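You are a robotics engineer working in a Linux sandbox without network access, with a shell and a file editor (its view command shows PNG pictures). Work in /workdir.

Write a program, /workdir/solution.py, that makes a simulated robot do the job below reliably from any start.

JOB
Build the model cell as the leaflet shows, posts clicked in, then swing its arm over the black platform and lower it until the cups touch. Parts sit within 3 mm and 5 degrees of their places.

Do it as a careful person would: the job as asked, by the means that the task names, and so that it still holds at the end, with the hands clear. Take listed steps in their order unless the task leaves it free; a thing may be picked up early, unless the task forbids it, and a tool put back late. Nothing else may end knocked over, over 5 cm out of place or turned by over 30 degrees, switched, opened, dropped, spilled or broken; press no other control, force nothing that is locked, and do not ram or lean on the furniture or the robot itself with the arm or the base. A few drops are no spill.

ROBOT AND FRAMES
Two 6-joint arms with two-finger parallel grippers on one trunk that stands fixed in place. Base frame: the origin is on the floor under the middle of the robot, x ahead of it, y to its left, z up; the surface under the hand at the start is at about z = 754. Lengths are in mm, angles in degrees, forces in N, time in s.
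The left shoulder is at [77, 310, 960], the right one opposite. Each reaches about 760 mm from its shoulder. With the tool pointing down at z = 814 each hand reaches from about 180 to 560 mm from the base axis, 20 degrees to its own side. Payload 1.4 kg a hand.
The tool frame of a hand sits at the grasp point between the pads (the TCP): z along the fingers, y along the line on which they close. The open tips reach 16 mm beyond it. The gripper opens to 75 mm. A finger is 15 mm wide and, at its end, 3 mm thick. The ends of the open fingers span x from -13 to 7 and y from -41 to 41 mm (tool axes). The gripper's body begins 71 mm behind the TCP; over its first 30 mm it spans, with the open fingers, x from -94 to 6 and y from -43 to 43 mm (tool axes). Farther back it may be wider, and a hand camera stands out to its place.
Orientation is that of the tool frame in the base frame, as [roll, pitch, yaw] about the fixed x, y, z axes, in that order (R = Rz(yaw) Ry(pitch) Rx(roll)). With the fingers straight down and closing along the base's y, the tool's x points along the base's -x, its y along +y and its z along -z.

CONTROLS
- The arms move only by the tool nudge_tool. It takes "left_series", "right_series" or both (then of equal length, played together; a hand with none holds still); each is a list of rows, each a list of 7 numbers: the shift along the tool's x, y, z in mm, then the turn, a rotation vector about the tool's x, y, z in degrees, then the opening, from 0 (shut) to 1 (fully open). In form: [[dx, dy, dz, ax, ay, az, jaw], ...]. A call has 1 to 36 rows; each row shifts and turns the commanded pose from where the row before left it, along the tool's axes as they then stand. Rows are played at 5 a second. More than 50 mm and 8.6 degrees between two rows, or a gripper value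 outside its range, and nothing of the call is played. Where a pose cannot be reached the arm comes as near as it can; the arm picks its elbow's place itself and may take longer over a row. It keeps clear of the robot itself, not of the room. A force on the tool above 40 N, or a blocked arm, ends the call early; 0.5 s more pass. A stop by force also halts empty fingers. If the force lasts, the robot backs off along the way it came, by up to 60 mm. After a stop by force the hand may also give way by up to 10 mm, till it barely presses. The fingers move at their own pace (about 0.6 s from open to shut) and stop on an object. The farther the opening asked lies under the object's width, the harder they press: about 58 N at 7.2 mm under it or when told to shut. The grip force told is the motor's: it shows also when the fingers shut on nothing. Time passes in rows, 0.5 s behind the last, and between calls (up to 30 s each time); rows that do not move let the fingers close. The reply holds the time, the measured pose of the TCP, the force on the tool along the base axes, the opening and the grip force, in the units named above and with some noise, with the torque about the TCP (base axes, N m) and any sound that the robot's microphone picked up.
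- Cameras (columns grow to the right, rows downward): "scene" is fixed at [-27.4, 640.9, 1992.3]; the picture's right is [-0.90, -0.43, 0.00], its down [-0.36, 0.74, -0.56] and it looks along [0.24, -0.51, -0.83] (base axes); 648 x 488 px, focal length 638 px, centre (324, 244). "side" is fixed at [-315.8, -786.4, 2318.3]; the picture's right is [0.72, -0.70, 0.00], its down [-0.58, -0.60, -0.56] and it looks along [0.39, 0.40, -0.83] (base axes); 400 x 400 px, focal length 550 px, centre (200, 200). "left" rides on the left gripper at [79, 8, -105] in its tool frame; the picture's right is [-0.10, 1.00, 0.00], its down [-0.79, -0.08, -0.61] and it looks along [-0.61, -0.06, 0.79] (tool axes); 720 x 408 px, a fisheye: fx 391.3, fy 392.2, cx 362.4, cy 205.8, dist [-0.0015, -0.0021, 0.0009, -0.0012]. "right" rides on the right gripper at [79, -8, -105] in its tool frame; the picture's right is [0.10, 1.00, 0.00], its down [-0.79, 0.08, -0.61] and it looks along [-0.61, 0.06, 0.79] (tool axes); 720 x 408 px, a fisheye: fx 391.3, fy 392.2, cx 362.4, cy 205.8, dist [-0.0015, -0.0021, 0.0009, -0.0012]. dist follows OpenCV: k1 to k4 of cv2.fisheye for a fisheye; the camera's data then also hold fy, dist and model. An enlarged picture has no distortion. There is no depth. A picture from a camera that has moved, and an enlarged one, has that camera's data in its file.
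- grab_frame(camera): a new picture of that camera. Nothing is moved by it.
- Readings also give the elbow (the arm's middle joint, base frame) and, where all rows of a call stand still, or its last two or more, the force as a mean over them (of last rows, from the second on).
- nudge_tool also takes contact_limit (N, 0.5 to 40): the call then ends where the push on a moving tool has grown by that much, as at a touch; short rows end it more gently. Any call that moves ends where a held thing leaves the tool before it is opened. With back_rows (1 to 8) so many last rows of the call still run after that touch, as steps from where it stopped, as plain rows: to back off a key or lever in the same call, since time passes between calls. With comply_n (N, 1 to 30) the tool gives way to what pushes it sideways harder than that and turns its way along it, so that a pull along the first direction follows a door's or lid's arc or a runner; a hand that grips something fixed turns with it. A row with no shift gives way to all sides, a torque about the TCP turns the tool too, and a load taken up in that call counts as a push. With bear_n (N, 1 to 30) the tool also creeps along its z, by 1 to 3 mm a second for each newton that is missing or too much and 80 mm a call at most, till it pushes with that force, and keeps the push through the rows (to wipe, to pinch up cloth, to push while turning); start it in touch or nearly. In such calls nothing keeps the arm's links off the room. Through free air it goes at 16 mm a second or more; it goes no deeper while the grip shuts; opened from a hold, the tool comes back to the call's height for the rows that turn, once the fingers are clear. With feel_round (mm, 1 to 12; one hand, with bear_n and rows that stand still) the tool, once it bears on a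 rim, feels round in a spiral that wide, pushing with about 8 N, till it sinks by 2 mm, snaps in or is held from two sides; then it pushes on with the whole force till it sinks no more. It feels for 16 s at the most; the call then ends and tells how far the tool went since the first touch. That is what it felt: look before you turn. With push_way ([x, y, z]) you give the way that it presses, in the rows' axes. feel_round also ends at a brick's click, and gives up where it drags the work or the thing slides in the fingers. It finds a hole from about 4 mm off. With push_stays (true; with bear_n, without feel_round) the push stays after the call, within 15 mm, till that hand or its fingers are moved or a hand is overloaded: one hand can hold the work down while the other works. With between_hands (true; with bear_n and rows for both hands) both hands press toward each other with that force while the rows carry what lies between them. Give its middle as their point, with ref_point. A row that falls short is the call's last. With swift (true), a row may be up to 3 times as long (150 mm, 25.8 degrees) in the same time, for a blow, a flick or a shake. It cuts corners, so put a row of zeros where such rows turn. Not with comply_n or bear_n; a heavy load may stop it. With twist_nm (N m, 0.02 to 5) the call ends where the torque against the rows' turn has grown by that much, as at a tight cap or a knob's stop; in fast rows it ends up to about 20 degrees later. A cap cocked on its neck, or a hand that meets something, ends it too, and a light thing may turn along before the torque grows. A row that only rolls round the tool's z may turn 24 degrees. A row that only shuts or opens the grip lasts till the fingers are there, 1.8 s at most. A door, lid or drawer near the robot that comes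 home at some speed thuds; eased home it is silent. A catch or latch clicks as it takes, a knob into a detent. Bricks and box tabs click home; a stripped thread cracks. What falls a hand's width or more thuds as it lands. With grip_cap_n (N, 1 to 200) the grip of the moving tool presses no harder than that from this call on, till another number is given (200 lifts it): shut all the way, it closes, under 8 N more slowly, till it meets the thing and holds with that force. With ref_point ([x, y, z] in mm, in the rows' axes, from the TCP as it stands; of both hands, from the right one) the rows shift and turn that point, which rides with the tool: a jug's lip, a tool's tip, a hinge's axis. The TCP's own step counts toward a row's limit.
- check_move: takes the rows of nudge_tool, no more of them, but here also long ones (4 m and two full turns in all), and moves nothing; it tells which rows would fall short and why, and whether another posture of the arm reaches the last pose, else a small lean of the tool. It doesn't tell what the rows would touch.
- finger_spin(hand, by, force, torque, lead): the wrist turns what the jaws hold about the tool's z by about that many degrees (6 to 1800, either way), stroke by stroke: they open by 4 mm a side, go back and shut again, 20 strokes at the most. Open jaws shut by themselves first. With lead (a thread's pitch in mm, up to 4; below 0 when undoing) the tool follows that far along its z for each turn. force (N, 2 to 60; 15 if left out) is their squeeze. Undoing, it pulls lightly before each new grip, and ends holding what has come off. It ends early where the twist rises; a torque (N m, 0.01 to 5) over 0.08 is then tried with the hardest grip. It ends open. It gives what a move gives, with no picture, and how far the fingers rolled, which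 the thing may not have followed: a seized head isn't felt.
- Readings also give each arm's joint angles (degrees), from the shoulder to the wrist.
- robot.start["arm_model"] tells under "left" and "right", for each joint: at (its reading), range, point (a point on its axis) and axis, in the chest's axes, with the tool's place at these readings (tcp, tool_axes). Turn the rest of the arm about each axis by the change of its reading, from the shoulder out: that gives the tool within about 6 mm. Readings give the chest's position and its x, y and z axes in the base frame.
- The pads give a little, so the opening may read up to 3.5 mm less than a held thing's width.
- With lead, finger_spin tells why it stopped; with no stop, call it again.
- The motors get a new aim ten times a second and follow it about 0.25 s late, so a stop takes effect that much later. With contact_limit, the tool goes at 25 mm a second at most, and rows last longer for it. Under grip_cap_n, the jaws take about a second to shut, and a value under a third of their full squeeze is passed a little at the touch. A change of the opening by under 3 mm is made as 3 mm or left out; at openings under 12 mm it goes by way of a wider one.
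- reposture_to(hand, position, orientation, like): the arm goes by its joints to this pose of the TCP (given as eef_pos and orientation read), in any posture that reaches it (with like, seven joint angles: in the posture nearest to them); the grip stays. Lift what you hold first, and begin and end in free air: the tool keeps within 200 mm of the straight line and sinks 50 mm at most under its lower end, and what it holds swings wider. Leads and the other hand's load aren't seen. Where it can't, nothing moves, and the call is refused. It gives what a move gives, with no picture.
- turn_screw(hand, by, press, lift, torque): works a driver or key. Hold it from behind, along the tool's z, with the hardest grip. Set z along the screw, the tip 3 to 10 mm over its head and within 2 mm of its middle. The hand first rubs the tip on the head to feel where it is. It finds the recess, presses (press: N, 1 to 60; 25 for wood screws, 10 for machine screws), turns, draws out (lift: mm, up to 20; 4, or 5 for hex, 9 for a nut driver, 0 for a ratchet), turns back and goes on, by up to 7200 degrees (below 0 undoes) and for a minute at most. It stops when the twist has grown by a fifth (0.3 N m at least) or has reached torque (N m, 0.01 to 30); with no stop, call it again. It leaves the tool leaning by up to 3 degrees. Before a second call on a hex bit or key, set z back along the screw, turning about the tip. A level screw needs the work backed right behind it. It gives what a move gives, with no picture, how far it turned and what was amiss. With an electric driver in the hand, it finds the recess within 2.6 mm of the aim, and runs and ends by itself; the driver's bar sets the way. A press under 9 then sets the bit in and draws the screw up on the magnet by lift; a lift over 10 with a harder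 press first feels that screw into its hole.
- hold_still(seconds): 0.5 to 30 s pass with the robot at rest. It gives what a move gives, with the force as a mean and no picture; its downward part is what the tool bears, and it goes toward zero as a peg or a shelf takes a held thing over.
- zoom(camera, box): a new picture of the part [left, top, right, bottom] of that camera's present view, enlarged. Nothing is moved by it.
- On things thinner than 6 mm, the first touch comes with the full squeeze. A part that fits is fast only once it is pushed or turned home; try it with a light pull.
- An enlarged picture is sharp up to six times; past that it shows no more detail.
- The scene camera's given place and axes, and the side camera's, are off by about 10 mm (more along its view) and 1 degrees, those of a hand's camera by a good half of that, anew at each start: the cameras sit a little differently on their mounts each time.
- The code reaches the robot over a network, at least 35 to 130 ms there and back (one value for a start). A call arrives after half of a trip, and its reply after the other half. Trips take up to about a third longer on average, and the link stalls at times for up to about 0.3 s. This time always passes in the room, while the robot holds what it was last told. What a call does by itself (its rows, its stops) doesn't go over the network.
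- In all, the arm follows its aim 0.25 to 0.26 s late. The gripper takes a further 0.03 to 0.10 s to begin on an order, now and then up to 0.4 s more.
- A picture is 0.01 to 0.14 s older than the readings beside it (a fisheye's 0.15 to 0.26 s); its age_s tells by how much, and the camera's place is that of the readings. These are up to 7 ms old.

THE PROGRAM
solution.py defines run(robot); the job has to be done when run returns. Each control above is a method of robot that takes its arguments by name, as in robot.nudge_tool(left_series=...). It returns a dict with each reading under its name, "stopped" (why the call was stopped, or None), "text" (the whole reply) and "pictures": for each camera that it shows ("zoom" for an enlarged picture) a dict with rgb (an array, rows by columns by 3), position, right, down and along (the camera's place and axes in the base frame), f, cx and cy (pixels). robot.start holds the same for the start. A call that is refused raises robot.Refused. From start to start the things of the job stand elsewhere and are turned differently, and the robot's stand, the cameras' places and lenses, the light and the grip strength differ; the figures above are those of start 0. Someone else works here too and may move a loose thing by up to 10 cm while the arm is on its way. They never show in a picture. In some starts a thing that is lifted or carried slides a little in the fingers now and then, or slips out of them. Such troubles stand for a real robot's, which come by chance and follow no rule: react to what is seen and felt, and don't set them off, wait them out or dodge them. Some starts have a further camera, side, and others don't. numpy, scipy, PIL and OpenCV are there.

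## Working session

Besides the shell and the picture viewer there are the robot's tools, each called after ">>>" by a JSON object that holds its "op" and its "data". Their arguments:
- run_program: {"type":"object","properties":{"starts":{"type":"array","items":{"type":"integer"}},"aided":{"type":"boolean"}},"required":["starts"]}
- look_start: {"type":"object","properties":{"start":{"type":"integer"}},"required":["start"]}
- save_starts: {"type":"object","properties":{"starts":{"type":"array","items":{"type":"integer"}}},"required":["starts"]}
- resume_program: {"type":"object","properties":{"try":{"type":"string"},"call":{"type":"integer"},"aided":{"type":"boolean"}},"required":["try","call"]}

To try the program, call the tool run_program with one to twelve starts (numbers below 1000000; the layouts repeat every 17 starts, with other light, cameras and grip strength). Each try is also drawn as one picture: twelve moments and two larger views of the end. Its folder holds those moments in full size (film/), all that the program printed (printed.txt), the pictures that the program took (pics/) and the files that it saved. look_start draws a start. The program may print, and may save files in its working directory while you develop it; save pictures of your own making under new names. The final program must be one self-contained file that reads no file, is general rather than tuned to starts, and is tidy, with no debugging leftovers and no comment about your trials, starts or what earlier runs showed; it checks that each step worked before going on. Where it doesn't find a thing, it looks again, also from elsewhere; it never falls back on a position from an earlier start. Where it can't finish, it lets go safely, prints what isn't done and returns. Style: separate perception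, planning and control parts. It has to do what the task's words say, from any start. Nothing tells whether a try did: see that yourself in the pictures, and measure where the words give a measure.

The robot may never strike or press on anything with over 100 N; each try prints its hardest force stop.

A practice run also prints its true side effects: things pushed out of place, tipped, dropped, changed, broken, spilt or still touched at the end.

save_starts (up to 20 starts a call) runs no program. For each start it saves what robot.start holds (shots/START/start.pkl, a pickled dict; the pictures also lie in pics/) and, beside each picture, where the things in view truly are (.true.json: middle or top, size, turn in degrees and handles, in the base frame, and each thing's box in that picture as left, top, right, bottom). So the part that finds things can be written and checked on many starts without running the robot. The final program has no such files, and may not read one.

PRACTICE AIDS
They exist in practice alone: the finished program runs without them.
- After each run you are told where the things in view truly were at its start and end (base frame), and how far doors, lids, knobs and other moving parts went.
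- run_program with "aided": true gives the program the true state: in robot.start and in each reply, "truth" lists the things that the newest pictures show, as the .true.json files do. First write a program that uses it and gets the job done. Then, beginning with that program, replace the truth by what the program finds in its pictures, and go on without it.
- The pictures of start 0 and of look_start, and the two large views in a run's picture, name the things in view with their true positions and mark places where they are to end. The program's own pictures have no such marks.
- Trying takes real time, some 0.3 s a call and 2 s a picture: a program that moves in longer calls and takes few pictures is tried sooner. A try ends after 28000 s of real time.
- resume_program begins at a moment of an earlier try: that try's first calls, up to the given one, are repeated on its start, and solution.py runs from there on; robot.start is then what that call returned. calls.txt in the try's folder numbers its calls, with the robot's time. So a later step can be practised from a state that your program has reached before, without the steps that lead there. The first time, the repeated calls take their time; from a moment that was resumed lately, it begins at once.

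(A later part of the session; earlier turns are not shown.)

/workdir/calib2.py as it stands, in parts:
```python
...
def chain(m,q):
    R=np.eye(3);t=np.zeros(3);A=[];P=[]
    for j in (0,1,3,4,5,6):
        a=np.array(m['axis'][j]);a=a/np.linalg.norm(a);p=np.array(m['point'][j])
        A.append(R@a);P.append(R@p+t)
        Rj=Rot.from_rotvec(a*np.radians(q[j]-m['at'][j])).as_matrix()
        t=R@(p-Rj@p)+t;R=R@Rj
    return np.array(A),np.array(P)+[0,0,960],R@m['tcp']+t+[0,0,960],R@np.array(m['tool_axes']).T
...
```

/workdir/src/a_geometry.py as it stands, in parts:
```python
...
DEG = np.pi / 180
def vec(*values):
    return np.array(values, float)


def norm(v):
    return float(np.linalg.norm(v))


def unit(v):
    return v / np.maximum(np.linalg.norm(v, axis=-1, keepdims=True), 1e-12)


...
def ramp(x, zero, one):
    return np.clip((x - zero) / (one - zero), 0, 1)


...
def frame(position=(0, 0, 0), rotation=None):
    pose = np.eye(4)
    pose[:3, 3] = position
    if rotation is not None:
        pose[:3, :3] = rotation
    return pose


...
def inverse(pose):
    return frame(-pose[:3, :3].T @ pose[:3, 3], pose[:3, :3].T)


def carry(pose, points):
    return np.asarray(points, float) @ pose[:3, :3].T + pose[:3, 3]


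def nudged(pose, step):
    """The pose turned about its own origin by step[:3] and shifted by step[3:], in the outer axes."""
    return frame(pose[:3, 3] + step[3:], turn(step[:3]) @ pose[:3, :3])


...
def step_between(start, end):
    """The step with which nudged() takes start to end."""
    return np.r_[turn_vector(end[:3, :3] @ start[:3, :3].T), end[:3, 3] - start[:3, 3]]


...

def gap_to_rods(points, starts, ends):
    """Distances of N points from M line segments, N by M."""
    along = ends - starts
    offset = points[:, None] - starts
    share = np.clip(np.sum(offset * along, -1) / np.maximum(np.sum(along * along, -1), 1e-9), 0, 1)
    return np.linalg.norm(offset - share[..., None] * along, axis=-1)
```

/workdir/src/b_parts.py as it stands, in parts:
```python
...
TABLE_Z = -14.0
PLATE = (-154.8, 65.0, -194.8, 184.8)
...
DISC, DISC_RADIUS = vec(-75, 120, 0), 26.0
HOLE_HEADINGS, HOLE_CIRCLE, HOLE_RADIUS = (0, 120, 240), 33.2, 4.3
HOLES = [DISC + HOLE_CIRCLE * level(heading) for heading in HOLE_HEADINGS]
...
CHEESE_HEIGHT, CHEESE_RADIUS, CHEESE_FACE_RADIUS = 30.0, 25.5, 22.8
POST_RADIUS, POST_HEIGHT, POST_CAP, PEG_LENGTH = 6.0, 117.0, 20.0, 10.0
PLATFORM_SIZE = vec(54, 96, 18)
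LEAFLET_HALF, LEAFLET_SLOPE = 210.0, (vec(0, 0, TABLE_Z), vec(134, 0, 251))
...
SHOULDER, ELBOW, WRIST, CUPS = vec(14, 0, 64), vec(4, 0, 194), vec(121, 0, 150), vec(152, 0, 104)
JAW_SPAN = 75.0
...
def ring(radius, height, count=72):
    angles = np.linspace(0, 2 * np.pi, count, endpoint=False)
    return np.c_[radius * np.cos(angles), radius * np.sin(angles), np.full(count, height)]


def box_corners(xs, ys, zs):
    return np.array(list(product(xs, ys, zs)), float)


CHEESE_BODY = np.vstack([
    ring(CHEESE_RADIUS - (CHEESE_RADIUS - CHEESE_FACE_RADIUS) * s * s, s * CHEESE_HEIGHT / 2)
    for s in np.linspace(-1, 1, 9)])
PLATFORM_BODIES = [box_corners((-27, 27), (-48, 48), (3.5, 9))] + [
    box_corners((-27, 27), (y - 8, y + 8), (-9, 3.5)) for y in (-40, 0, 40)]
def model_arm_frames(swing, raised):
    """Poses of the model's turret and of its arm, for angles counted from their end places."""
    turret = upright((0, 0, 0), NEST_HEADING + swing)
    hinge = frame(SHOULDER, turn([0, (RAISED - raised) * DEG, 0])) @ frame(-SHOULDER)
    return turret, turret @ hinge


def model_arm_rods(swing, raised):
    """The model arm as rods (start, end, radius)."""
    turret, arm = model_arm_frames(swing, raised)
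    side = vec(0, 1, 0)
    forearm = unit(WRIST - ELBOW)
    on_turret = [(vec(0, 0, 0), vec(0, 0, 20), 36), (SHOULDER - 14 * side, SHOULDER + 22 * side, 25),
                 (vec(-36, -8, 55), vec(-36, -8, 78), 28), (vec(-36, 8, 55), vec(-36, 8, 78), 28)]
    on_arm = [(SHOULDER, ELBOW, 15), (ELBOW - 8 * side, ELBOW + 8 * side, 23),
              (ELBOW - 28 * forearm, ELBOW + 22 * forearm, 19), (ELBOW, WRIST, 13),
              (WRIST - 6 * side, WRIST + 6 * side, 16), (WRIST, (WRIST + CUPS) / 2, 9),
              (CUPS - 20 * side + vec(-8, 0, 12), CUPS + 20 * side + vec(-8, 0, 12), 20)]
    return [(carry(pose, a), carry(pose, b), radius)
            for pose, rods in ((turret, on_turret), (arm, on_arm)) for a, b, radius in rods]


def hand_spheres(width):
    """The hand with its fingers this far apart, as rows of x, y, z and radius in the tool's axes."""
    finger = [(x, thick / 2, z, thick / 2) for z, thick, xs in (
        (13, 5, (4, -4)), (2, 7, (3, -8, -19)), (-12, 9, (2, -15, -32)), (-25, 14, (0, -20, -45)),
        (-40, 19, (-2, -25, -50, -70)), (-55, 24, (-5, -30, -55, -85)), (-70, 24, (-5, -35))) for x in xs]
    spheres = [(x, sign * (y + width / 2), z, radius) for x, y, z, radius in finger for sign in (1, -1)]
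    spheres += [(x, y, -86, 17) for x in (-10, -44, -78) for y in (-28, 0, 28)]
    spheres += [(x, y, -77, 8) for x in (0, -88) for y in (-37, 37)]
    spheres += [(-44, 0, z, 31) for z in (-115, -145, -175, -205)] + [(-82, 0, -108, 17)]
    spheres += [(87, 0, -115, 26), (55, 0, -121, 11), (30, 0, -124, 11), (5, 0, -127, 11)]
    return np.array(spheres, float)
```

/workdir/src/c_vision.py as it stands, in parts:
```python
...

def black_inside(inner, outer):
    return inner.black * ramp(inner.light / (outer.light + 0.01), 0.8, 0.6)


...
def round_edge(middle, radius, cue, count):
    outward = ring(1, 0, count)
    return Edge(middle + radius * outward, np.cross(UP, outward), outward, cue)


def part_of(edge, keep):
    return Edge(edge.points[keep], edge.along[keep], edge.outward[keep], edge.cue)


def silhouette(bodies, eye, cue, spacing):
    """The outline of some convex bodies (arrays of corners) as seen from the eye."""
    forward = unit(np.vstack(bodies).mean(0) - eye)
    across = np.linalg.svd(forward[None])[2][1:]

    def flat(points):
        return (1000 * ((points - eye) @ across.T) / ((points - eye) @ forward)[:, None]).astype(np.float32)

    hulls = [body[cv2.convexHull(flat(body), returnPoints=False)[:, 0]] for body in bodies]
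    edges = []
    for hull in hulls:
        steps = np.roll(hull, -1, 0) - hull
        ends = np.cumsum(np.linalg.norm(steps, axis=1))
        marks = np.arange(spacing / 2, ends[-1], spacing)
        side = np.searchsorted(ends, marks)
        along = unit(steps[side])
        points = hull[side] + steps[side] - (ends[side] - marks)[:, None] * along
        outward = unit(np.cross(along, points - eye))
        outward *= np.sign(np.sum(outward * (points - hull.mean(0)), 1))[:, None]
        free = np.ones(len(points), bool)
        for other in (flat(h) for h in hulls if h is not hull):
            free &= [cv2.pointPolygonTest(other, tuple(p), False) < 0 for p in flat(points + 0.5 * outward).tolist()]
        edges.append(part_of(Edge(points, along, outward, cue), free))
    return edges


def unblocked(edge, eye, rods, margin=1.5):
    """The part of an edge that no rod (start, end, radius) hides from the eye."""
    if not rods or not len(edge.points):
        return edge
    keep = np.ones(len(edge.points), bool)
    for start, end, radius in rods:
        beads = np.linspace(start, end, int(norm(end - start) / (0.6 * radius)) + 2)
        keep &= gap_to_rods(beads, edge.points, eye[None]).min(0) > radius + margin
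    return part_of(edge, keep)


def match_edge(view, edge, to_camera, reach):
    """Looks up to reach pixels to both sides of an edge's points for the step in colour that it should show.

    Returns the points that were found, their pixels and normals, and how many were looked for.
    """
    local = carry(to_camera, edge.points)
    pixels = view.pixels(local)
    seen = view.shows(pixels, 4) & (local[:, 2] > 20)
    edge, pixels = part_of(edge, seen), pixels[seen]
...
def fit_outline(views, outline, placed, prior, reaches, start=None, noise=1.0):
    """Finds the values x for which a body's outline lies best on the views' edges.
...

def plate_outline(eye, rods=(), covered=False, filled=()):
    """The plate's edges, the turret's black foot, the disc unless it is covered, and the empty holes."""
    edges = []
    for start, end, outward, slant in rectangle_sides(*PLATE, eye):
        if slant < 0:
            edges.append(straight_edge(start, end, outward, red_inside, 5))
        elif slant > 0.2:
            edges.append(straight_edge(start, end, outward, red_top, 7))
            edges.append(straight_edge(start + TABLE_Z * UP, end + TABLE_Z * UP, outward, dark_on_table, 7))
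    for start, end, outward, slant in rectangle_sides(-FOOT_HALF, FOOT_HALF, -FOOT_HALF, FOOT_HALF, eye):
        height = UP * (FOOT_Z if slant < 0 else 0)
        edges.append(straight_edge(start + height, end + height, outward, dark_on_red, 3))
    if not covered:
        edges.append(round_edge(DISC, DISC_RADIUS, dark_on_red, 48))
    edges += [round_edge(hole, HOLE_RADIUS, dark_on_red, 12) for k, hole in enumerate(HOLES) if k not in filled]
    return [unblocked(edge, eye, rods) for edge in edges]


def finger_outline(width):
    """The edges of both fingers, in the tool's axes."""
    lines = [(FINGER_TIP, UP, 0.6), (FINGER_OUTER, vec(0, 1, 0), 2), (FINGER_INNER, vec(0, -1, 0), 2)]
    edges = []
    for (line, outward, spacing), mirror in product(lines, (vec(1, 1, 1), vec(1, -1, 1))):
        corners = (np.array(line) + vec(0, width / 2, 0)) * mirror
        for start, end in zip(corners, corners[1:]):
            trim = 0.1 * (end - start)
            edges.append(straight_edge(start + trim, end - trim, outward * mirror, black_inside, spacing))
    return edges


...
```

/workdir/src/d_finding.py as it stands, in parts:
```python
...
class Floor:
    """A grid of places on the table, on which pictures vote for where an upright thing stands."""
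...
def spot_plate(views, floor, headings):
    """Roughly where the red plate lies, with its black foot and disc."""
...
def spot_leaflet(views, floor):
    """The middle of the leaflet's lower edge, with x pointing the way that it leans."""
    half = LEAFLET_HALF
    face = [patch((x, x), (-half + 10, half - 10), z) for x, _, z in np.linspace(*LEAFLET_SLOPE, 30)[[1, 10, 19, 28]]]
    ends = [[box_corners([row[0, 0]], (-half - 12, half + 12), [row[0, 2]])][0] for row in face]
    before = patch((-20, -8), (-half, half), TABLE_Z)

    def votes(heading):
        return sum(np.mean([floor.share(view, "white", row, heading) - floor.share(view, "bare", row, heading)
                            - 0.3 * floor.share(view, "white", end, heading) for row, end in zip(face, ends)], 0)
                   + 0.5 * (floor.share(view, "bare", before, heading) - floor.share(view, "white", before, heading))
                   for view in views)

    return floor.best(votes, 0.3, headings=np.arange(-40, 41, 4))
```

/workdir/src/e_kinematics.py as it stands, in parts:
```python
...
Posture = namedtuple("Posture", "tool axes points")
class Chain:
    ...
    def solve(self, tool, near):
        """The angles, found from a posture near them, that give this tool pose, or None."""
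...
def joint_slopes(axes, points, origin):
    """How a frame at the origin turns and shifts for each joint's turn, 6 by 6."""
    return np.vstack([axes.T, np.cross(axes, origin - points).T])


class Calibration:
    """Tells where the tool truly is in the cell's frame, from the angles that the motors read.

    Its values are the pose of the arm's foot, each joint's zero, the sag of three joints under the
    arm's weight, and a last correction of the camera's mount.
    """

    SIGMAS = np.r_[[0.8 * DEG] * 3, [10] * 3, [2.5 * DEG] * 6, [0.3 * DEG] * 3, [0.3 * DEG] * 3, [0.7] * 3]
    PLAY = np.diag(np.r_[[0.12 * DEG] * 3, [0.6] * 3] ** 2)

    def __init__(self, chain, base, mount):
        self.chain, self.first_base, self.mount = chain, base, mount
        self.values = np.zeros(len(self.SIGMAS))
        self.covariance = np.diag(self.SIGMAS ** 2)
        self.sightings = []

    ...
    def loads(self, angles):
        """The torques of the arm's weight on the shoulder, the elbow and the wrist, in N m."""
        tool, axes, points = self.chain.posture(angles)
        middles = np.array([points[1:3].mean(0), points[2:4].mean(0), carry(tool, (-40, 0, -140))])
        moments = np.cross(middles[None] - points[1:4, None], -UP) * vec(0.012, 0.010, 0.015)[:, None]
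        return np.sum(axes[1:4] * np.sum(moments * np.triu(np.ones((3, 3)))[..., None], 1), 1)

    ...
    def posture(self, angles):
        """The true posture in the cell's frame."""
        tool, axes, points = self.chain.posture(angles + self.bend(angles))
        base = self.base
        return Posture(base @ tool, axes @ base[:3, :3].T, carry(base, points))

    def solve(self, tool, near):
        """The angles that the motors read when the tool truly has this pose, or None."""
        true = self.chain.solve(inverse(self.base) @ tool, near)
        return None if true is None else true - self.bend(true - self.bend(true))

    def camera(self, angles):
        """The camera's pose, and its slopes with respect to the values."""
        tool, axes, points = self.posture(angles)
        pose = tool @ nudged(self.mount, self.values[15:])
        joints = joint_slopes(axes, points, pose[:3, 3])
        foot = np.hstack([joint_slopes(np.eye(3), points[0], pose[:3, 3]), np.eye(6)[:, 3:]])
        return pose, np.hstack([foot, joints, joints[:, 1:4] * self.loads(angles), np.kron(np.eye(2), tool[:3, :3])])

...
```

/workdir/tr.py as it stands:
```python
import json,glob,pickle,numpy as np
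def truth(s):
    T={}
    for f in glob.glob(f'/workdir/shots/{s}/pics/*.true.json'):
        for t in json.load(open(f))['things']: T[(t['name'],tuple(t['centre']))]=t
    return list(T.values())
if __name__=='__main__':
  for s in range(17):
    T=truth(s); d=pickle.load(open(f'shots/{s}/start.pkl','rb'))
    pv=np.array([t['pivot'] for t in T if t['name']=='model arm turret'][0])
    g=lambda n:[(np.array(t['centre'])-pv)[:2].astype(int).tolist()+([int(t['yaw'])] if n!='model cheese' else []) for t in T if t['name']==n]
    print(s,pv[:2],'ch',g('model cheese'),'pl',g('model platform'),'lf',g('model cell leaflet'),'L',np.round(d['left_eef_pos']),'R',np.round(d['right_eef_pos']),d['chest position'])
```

View /workdir/v/a.png

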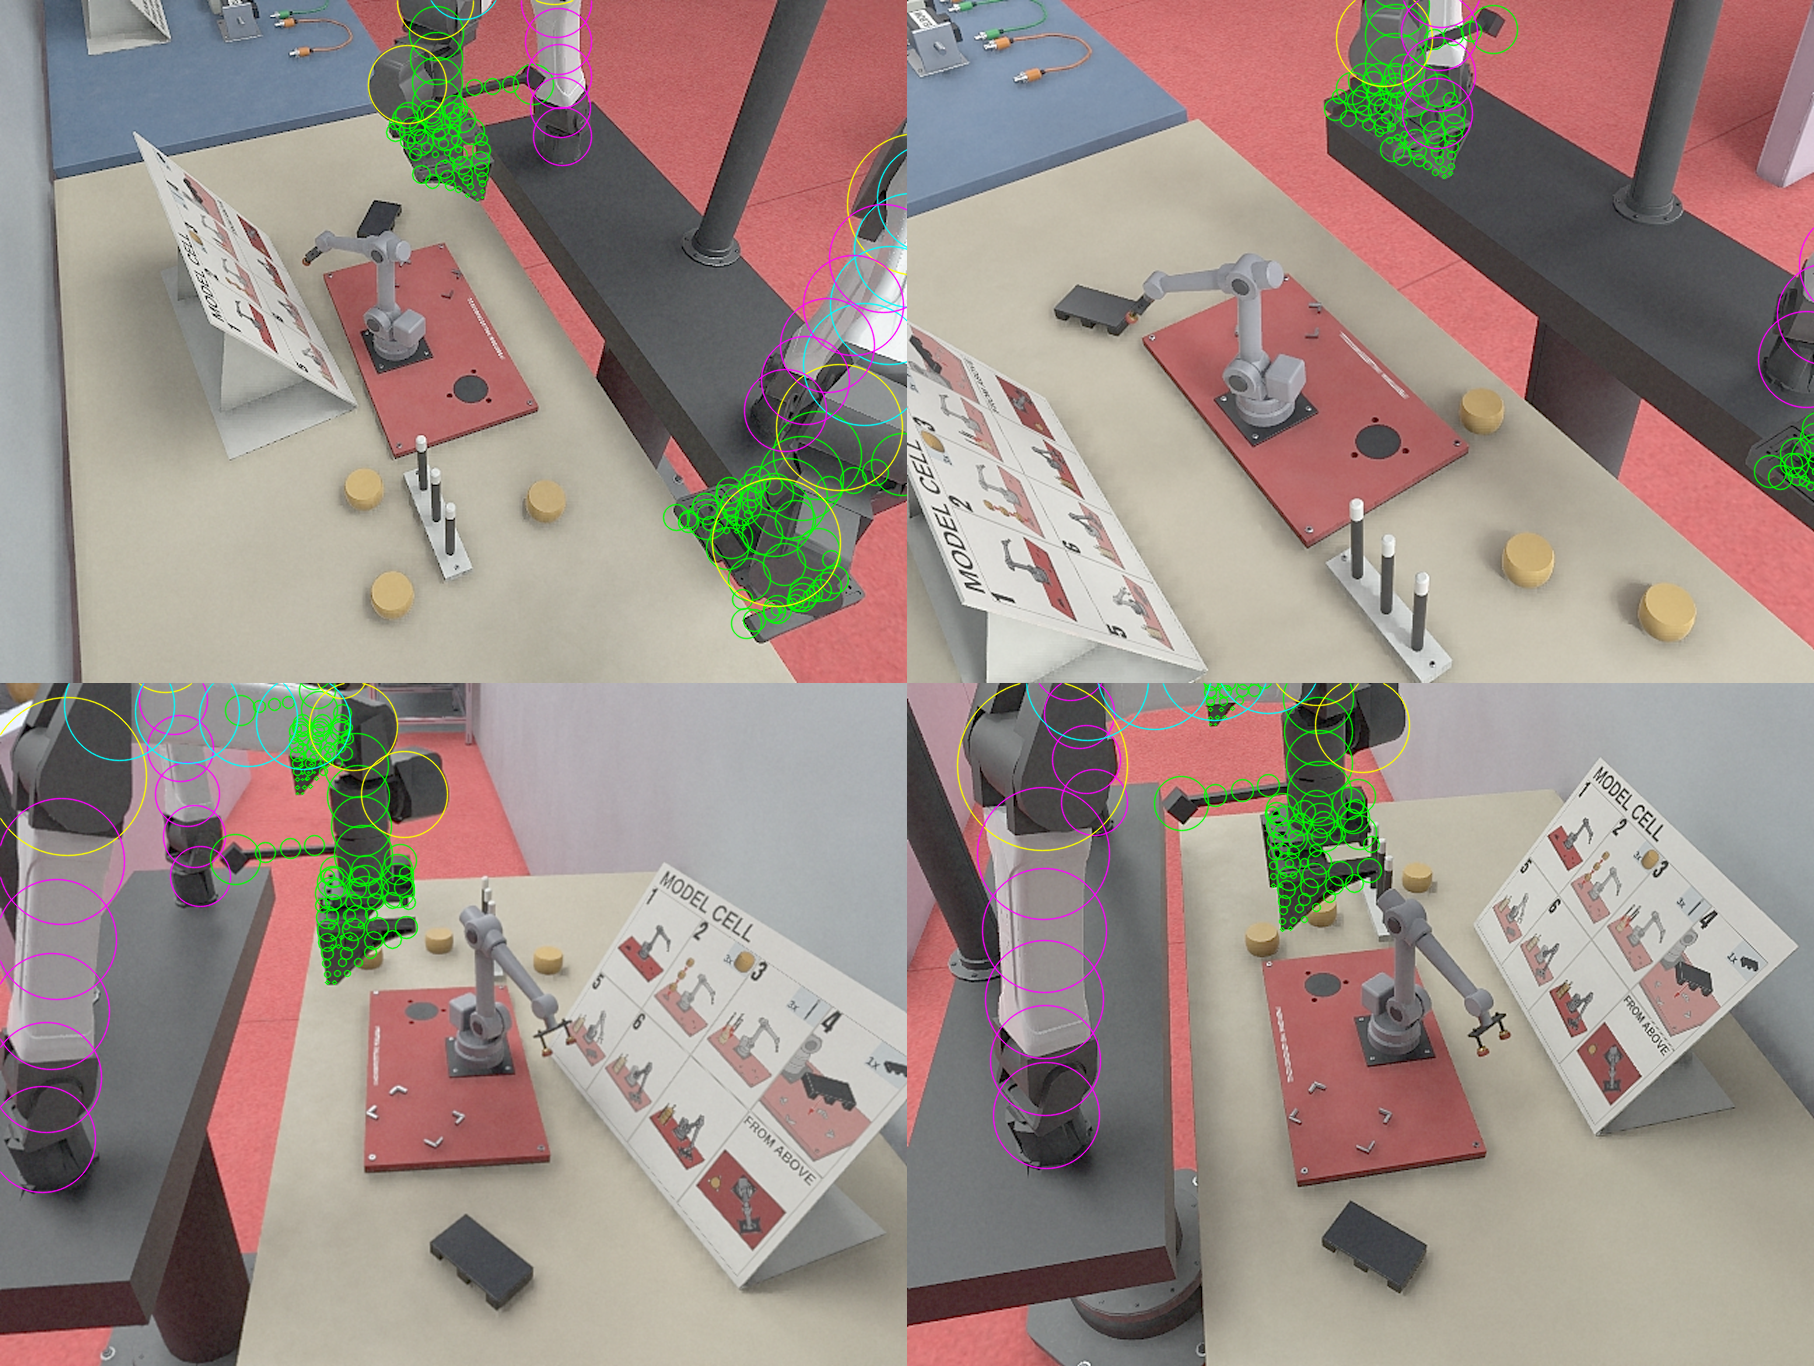

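```bash
cd /workdir
python3 - <<'EOF'
p='/workdir/src/a_geometry.py'; s=open(p).read()
a=s.index('def gap_to_rods')
s=s[:a]+'''# A box with these half sizes, grown all round by the radius.
Solid = namedtuple("Solid", "pose half radius")


def rod(start, end, radius):
    along = unit(end - start)
    across = np.linalg.svd(along[None])[2][1]
    axes = np.stack([across, np.cross(along, across), along], 1)
    return Solid(frame((start + end) / 2, axes), vec(0, 0, norm(end - start) / 2), radius)


def block(xs, ys, zs, radius=0.0):
    """A box with these bounds, its edges rounded by the radius."""
    low, high = np.array([xs, ys, zs], float).T
    return Solid(frame((low + high) / 2), (high - low) / 2 - radius, radius)


def placed_at(pose, solids):
    return [solid._replace(pose=pose @ solid.pose) for solid in solids]


class Obstacles:
    """Some solids, for asking what they are near to and what they hide."""

    def __init__(self, solids):
        inverses = np.array([inverse(solid.pose) for solid in solids])
        self.rotations, self.shifts = inverses[:, :3, :3].reshape(-1, 3).T, inverses[:, :3, 3]
        self.halves = np.array([solid.half for solid in solids])
        self.radii = np.array([solid.radius for solid in solids])

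    def local(self, points):
        return (points @ self.rotations).reshape(len(points), len(self.radii), 3) + self.shifts

    def gap(self, spheres):
        """The least distance to any of these spheres, given as rows of x, y, z and radius."""
        beyond = np.abs(self.local(spheres[:, :3])) - self.halves
        outside = np.maximum(beyond, 0)
        distances = np.sqrt(np.einsum("ijk,ijk->ij", outside, outside)) + np.minimum(beyond.max(-1), 0)
        return float((distances - self.radii - spheres[:, 3:]).min())

    def hide(self, points, eye):
        """Which of the points cannot be seen from the eye."""
        starts = self.local(points + 1.5 * unit(eye - points))
        ways = self.local(eye[None]) - starts + 1e-9
        bounds = np.sign(ways) * (self.halves + self.radii[:, None])
        enter, leave = ((-bounds - starts) / ways).max(-1), ((bounds - starts) / ways).min(-1)
        return np.any((enter < leave) & (enter < 1) & (leave > 0), 1)


'''
open(p,'w').write(s)

p='/workdir/src/b_parts.py'; s=open(p).read()
a=s.index('def model_arm_rods'); b=s.index('def hand_spheres')
s=s[:a]+'''def model_arm_solids(swing, raised):
    turret, arm = model_arm_frames(swing, raised)
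    side = vec(0, 1, 0)
    forearm = unit(WRIST - ELBOW)
    on_turret = [block((-34, 34), (-34, 34), (0, 45), 15), rod(SHOULDER - 14 * side, SHOULDER + 22 * side, 25),
                 block((-58, -10), (-28, 28), (40, 98), 5)]
    on_arm = [rod(SHOULDER, ELBOW, 15), rod(ELBOW - 8 * side, ELBOW + 8 * side, 23),
              rod(ELBOW - 28 * forearm, ELBOW + 22 * forearm, 19), rod(WRIST, (WRIST + CUPS) / 2, 9),
              rod(CUPS - 20 * side + vec(-8, 0, 12), CUPS + 20 * side + vec(-8, 0, 12), 20),
              rod(WRIST - 6 * side, WRIST + 6 * side, 16), rod(ELBOW, WRIST, 12)]
    return placed_at(turret, on_turret) + placed_at(arm, on_arm)


def leaflet_solid(pose):
    foot, top = LEAFLET_SLOPE
    slope = unit(top - foot)
    sheet = block((0, norm(top - foot)), (-LEAFLET_HALF, LEAFLET_HALF), (-40, 0))
    return placed_at(pose @ frame(foot, np.stack([slope, vec(0, 1, 0), np.cross(slope, (0, 1, 0))], 1)), [sheet])[0]


GROUND = [block((-1500, 1500), (-1500, 1500), (-300, TABLE_Z)), block(PLATE[:2], PLATE[2:], (-100, 0))]
# The beam and the pole of the robot's stand, from the middle of its chest.
STAND = [block((-130, 168), (-430, 430), (-167, -107)), rod(vec(-60, 0, -110), vec(-60, 0, 800), 45)]


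'''+s[b:]
s=s.replace('''PLATFORM_BODIES = [''','''POST_BODIES = [np.vstack([ring(radius, z, 36) for z in zs]) for radius, zs in (
    (POST_RADIUS, (POST_HEIGHT - POST_CAP, POST_HEIGHT)), (POST_RADIUS, (0, POST_HEIGHT - POST_CAP)),
    (PEG_RADIUS, (-PEG_LENGTH, 0)))]
PLATFORM_BODIES = [''')
s=s.replace('POST_RADIUS, POST_HEIGHT, POST_CAP, PEG_LENGTH = 6.0, 117.0, 20.0, 10.0','POST_RADIUS, POST_HEIGHT, POST_CAP = 6.0, 117.0, 20.0\nPEG_RADIUS, PEG_LENGTH = 4.0, 10.0')
open(p,'w').write(s)

p='/workdir/src/c_vision.py'; s=open(p).read()
s=s.replace('''def silhouette(bodies, eye, cue, spacing):
    """The outline of some convex bodies (arrays of corners) as seen from the eye."""''','''def silhouette(bodies, cues, eye, spacing):
    """The outline of some convex bodies (arrays of corners), each with its colour cue, as seen from the eye."""''')
s=s.replace("    for hull in hulls:\n","    for hull, cue in zip(hulls, cues):\n")
a=s.index('def unblocked'); b=s.index('def match_edge')
s=s[:a]+s[b:]
s=s.replace('''def plate_outline(eye, rods=(), covered=False, filled=()):
    """The plate's edges, the turret's black foot, the disc unless it is covered, and the empty holes."""''','''def plate_outline(eye, obstacles):
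    """What shows of the plate's edges, the turret's black foot, the disc and the holes."""''')
a=s.index('    if not covered:'); b=s.index('def finger_outline')
s=s[:a]+'''    edges.append(round_edge(DISC, DISC_RADIUS, dark_on_red, 48))
    edges += [round_edge(hole, HOLE_RADIUS, dark_on_red, 12) for hole in HOLES]
    return [part_of(edge, ~obstacles.hide(edge.points, eye)) for edge in edges]


'''+s[b:]
s=s.replace('''def black_inside(inner, outer):''','''def white_inside(inner, outer):
    return (1 - inner.red) * (1 - inner.yellow) * (1 - outer.white) * ramp(inner.rgb[..., 2] / (outer.rgb[..., 2] + 1), 1.1, 1.3)


def black_inside(inner, outer):''')
open(p,'w').write(s)

p='/workdir/src/e_kinematics.py'; s=open(p).read()
s=s.replace('''    arm's weight, and a last correction of the camera's mount.''','''    arm's weight, and a last correction of the tool.''')
s=s.replace('[[0.8 * DEG] * 3, [10] * 3,','[[0.8 * DEG] * 3, [15] * 3,')
s=s.replace('''        return Posture(base @ tool, axes''','''        return Posture(base @ tool @ nudged(np.eye(4), self.values[15:]), axes''')
s=s.replace('''        true = self.chain.solve(inverse(self.base) @ tool, near)''','''        true = self.chain.solve(inverse(self.base) @ tool @ inverse(nudged(np.eye(4), self.values[15:])), near)''')
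s=s.replace('''        pose = tool @ nudged(self.mount, self.values[15:])
''','''        pose = tool @ self.mount
''')
s=s.replace('''        foot = np.hstack([joint_slopes(np.eye(3), points[0], pose[:3, 3]), np.eye(6)[:, 3:]])
        return pose, np.hstack([foot, joints, joints[:, 1:4] * self.loads(angles), np.kron(np.eye(2), tool[:3, :3])])''','''        foot, hand = (np.hstack([joint_slopes(rotation.T, origin, pose[:3, 3]), np.vstack([np.zeros((3, 3)), rotation])])
                      for rotation, origin in ((np.eye(3), points[0]), (tool[:3, :3], tool[:3, 3])))
        return pose, np.hstack([foot, joints, joints[:, 1:4] * self.loads(angles), hand])''')
open(p,'w').write(s)

p='/workdir/src/d_finding.py'; s=open(p).read()
s=s.replace("ends = [[box_corners([row[0, 0]], (-half - 12, half + 12), [row[0, 2]])][0] for row in face]","ends = [box_corners([row[0, 0]], (-half - 12, half + 12), [row[0, 2]]) for row in face]")
s+='''

# How a kind of part looks (convex bodies and their cues), what room it takes, and how it is found and gripped.
Kind = namedtuple("Kind", "name bodies cues solid spheres spot width opening")
CHEESE = Kind("cheese", [CHEESE_BODY], [yellow_inside], block((-25, 25), (-25, 25), (-15, 15), 9),
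              np.c_[ring(11, 0, 6), np.full(6, 15)], spot_cheeses, 2 * CHEESE_RADIUS, JAW_SPAN)
POST = Kind("post", POST_BODIES, [white_inside, black_inside, black_inside],
            block((-6, 6), (-6, 6), (-PEG_LENGTH, POST_HEIGHT), 5),
            np.array([(0, 0, z, 6) for z in np.linspace(-4, 100, 11)]), spot_posts, 2 * POST_RADIUS, 34.0)
PLATFORM = Kind("platform", PLATFORM_BODIES, [black_inside] * 4, block((-27, 27), (-48, 48), (-9, 9)),
                np.c_[box_corners((-20, 0, 20), (-41, -14, 14, 41), [0]), np.full(12, 9)], spot_platforms, 54.0, JAW_SPAN)


def locate_camera(view, expected, covariance, obstacles):
    """Sets the view's pose by the plate and returns the fit, or None where too little of the plate is found."""
    blur = view.focal[0] * np.sqrt(covariance[:3, :3].trace() + covariance[3:, 3:].trace() / expected[2, 3] ** 2)
    view.pose = expected
    starts = [np.zeros(6)]
    if blur > 12:
        starts += [step_between(expected, inverse(plate) @ expected)
                   for plate in spot_plate([view], Floor((0, 0), 330, 380), np.arange(-12, 13, 3))]
    reaches = [reach for reach in (30, 20, 12) if reach < 2 * blur] + [8, 5, 3, 3]
    fits = [fit_outline([view], lambda eye: plate_outline(eye, obstacles), lambda x, _: inverse(nudged(expected, x)),
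                        np.linalg.inv(2 * covariance), reaches, start) for start in starts]
    fit = max(fits, key=lambda fit: fit.count)
    if fit.count < (100 if blur > 12 else 20) or fit.share < 0.4:
        return None
    view.pose = nudged(expected, fit.x)
    return fit


def measure(views, kind, guess, prior, obstacles, starts=(np.zeros(6),), noise=1.0):
    """Fits a part's outline near a guess of its pose; returns the pose and the fit."""
    def outline(eye):
        edges = silhouette(kind.bodies, kind.cues, eye, 1.5)
        return [part_of(edge, ~obstacles.hide(carry(guess, edge.points), carry(guess, eye))) for edge in edges]

    pixels = max(view.focal[0] / norm(view.pose[:3, 3] - guess[:3, 3]) for view in views)
    widest = np.clip(2.5 * pixels * np.sqrt(np.linalg.inv(prior)[3:, 3:].diagonal().max()), 6, 40)
    reaches = [*np.geomspace(widest, 4, 4).round(), 3]
    fits = [fit_outline(views, outline, lambda x, view: inverse(view.pose) @ nudged(guess, x), prior, reaches, start, noise)
            for start in starts]
    fit = max(fits, key=lambda fit: fit.count)
    return nudged(guess, fit.x), fit


'''
open(p,'w').write(s)
EOF
sed -n 1,200p runs/007_start10/printed.txt | head -30; ls runs/007_start10
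```

```text
calls.txt
film
film.png
out.txt
pics
printed.txt
solution.py
```

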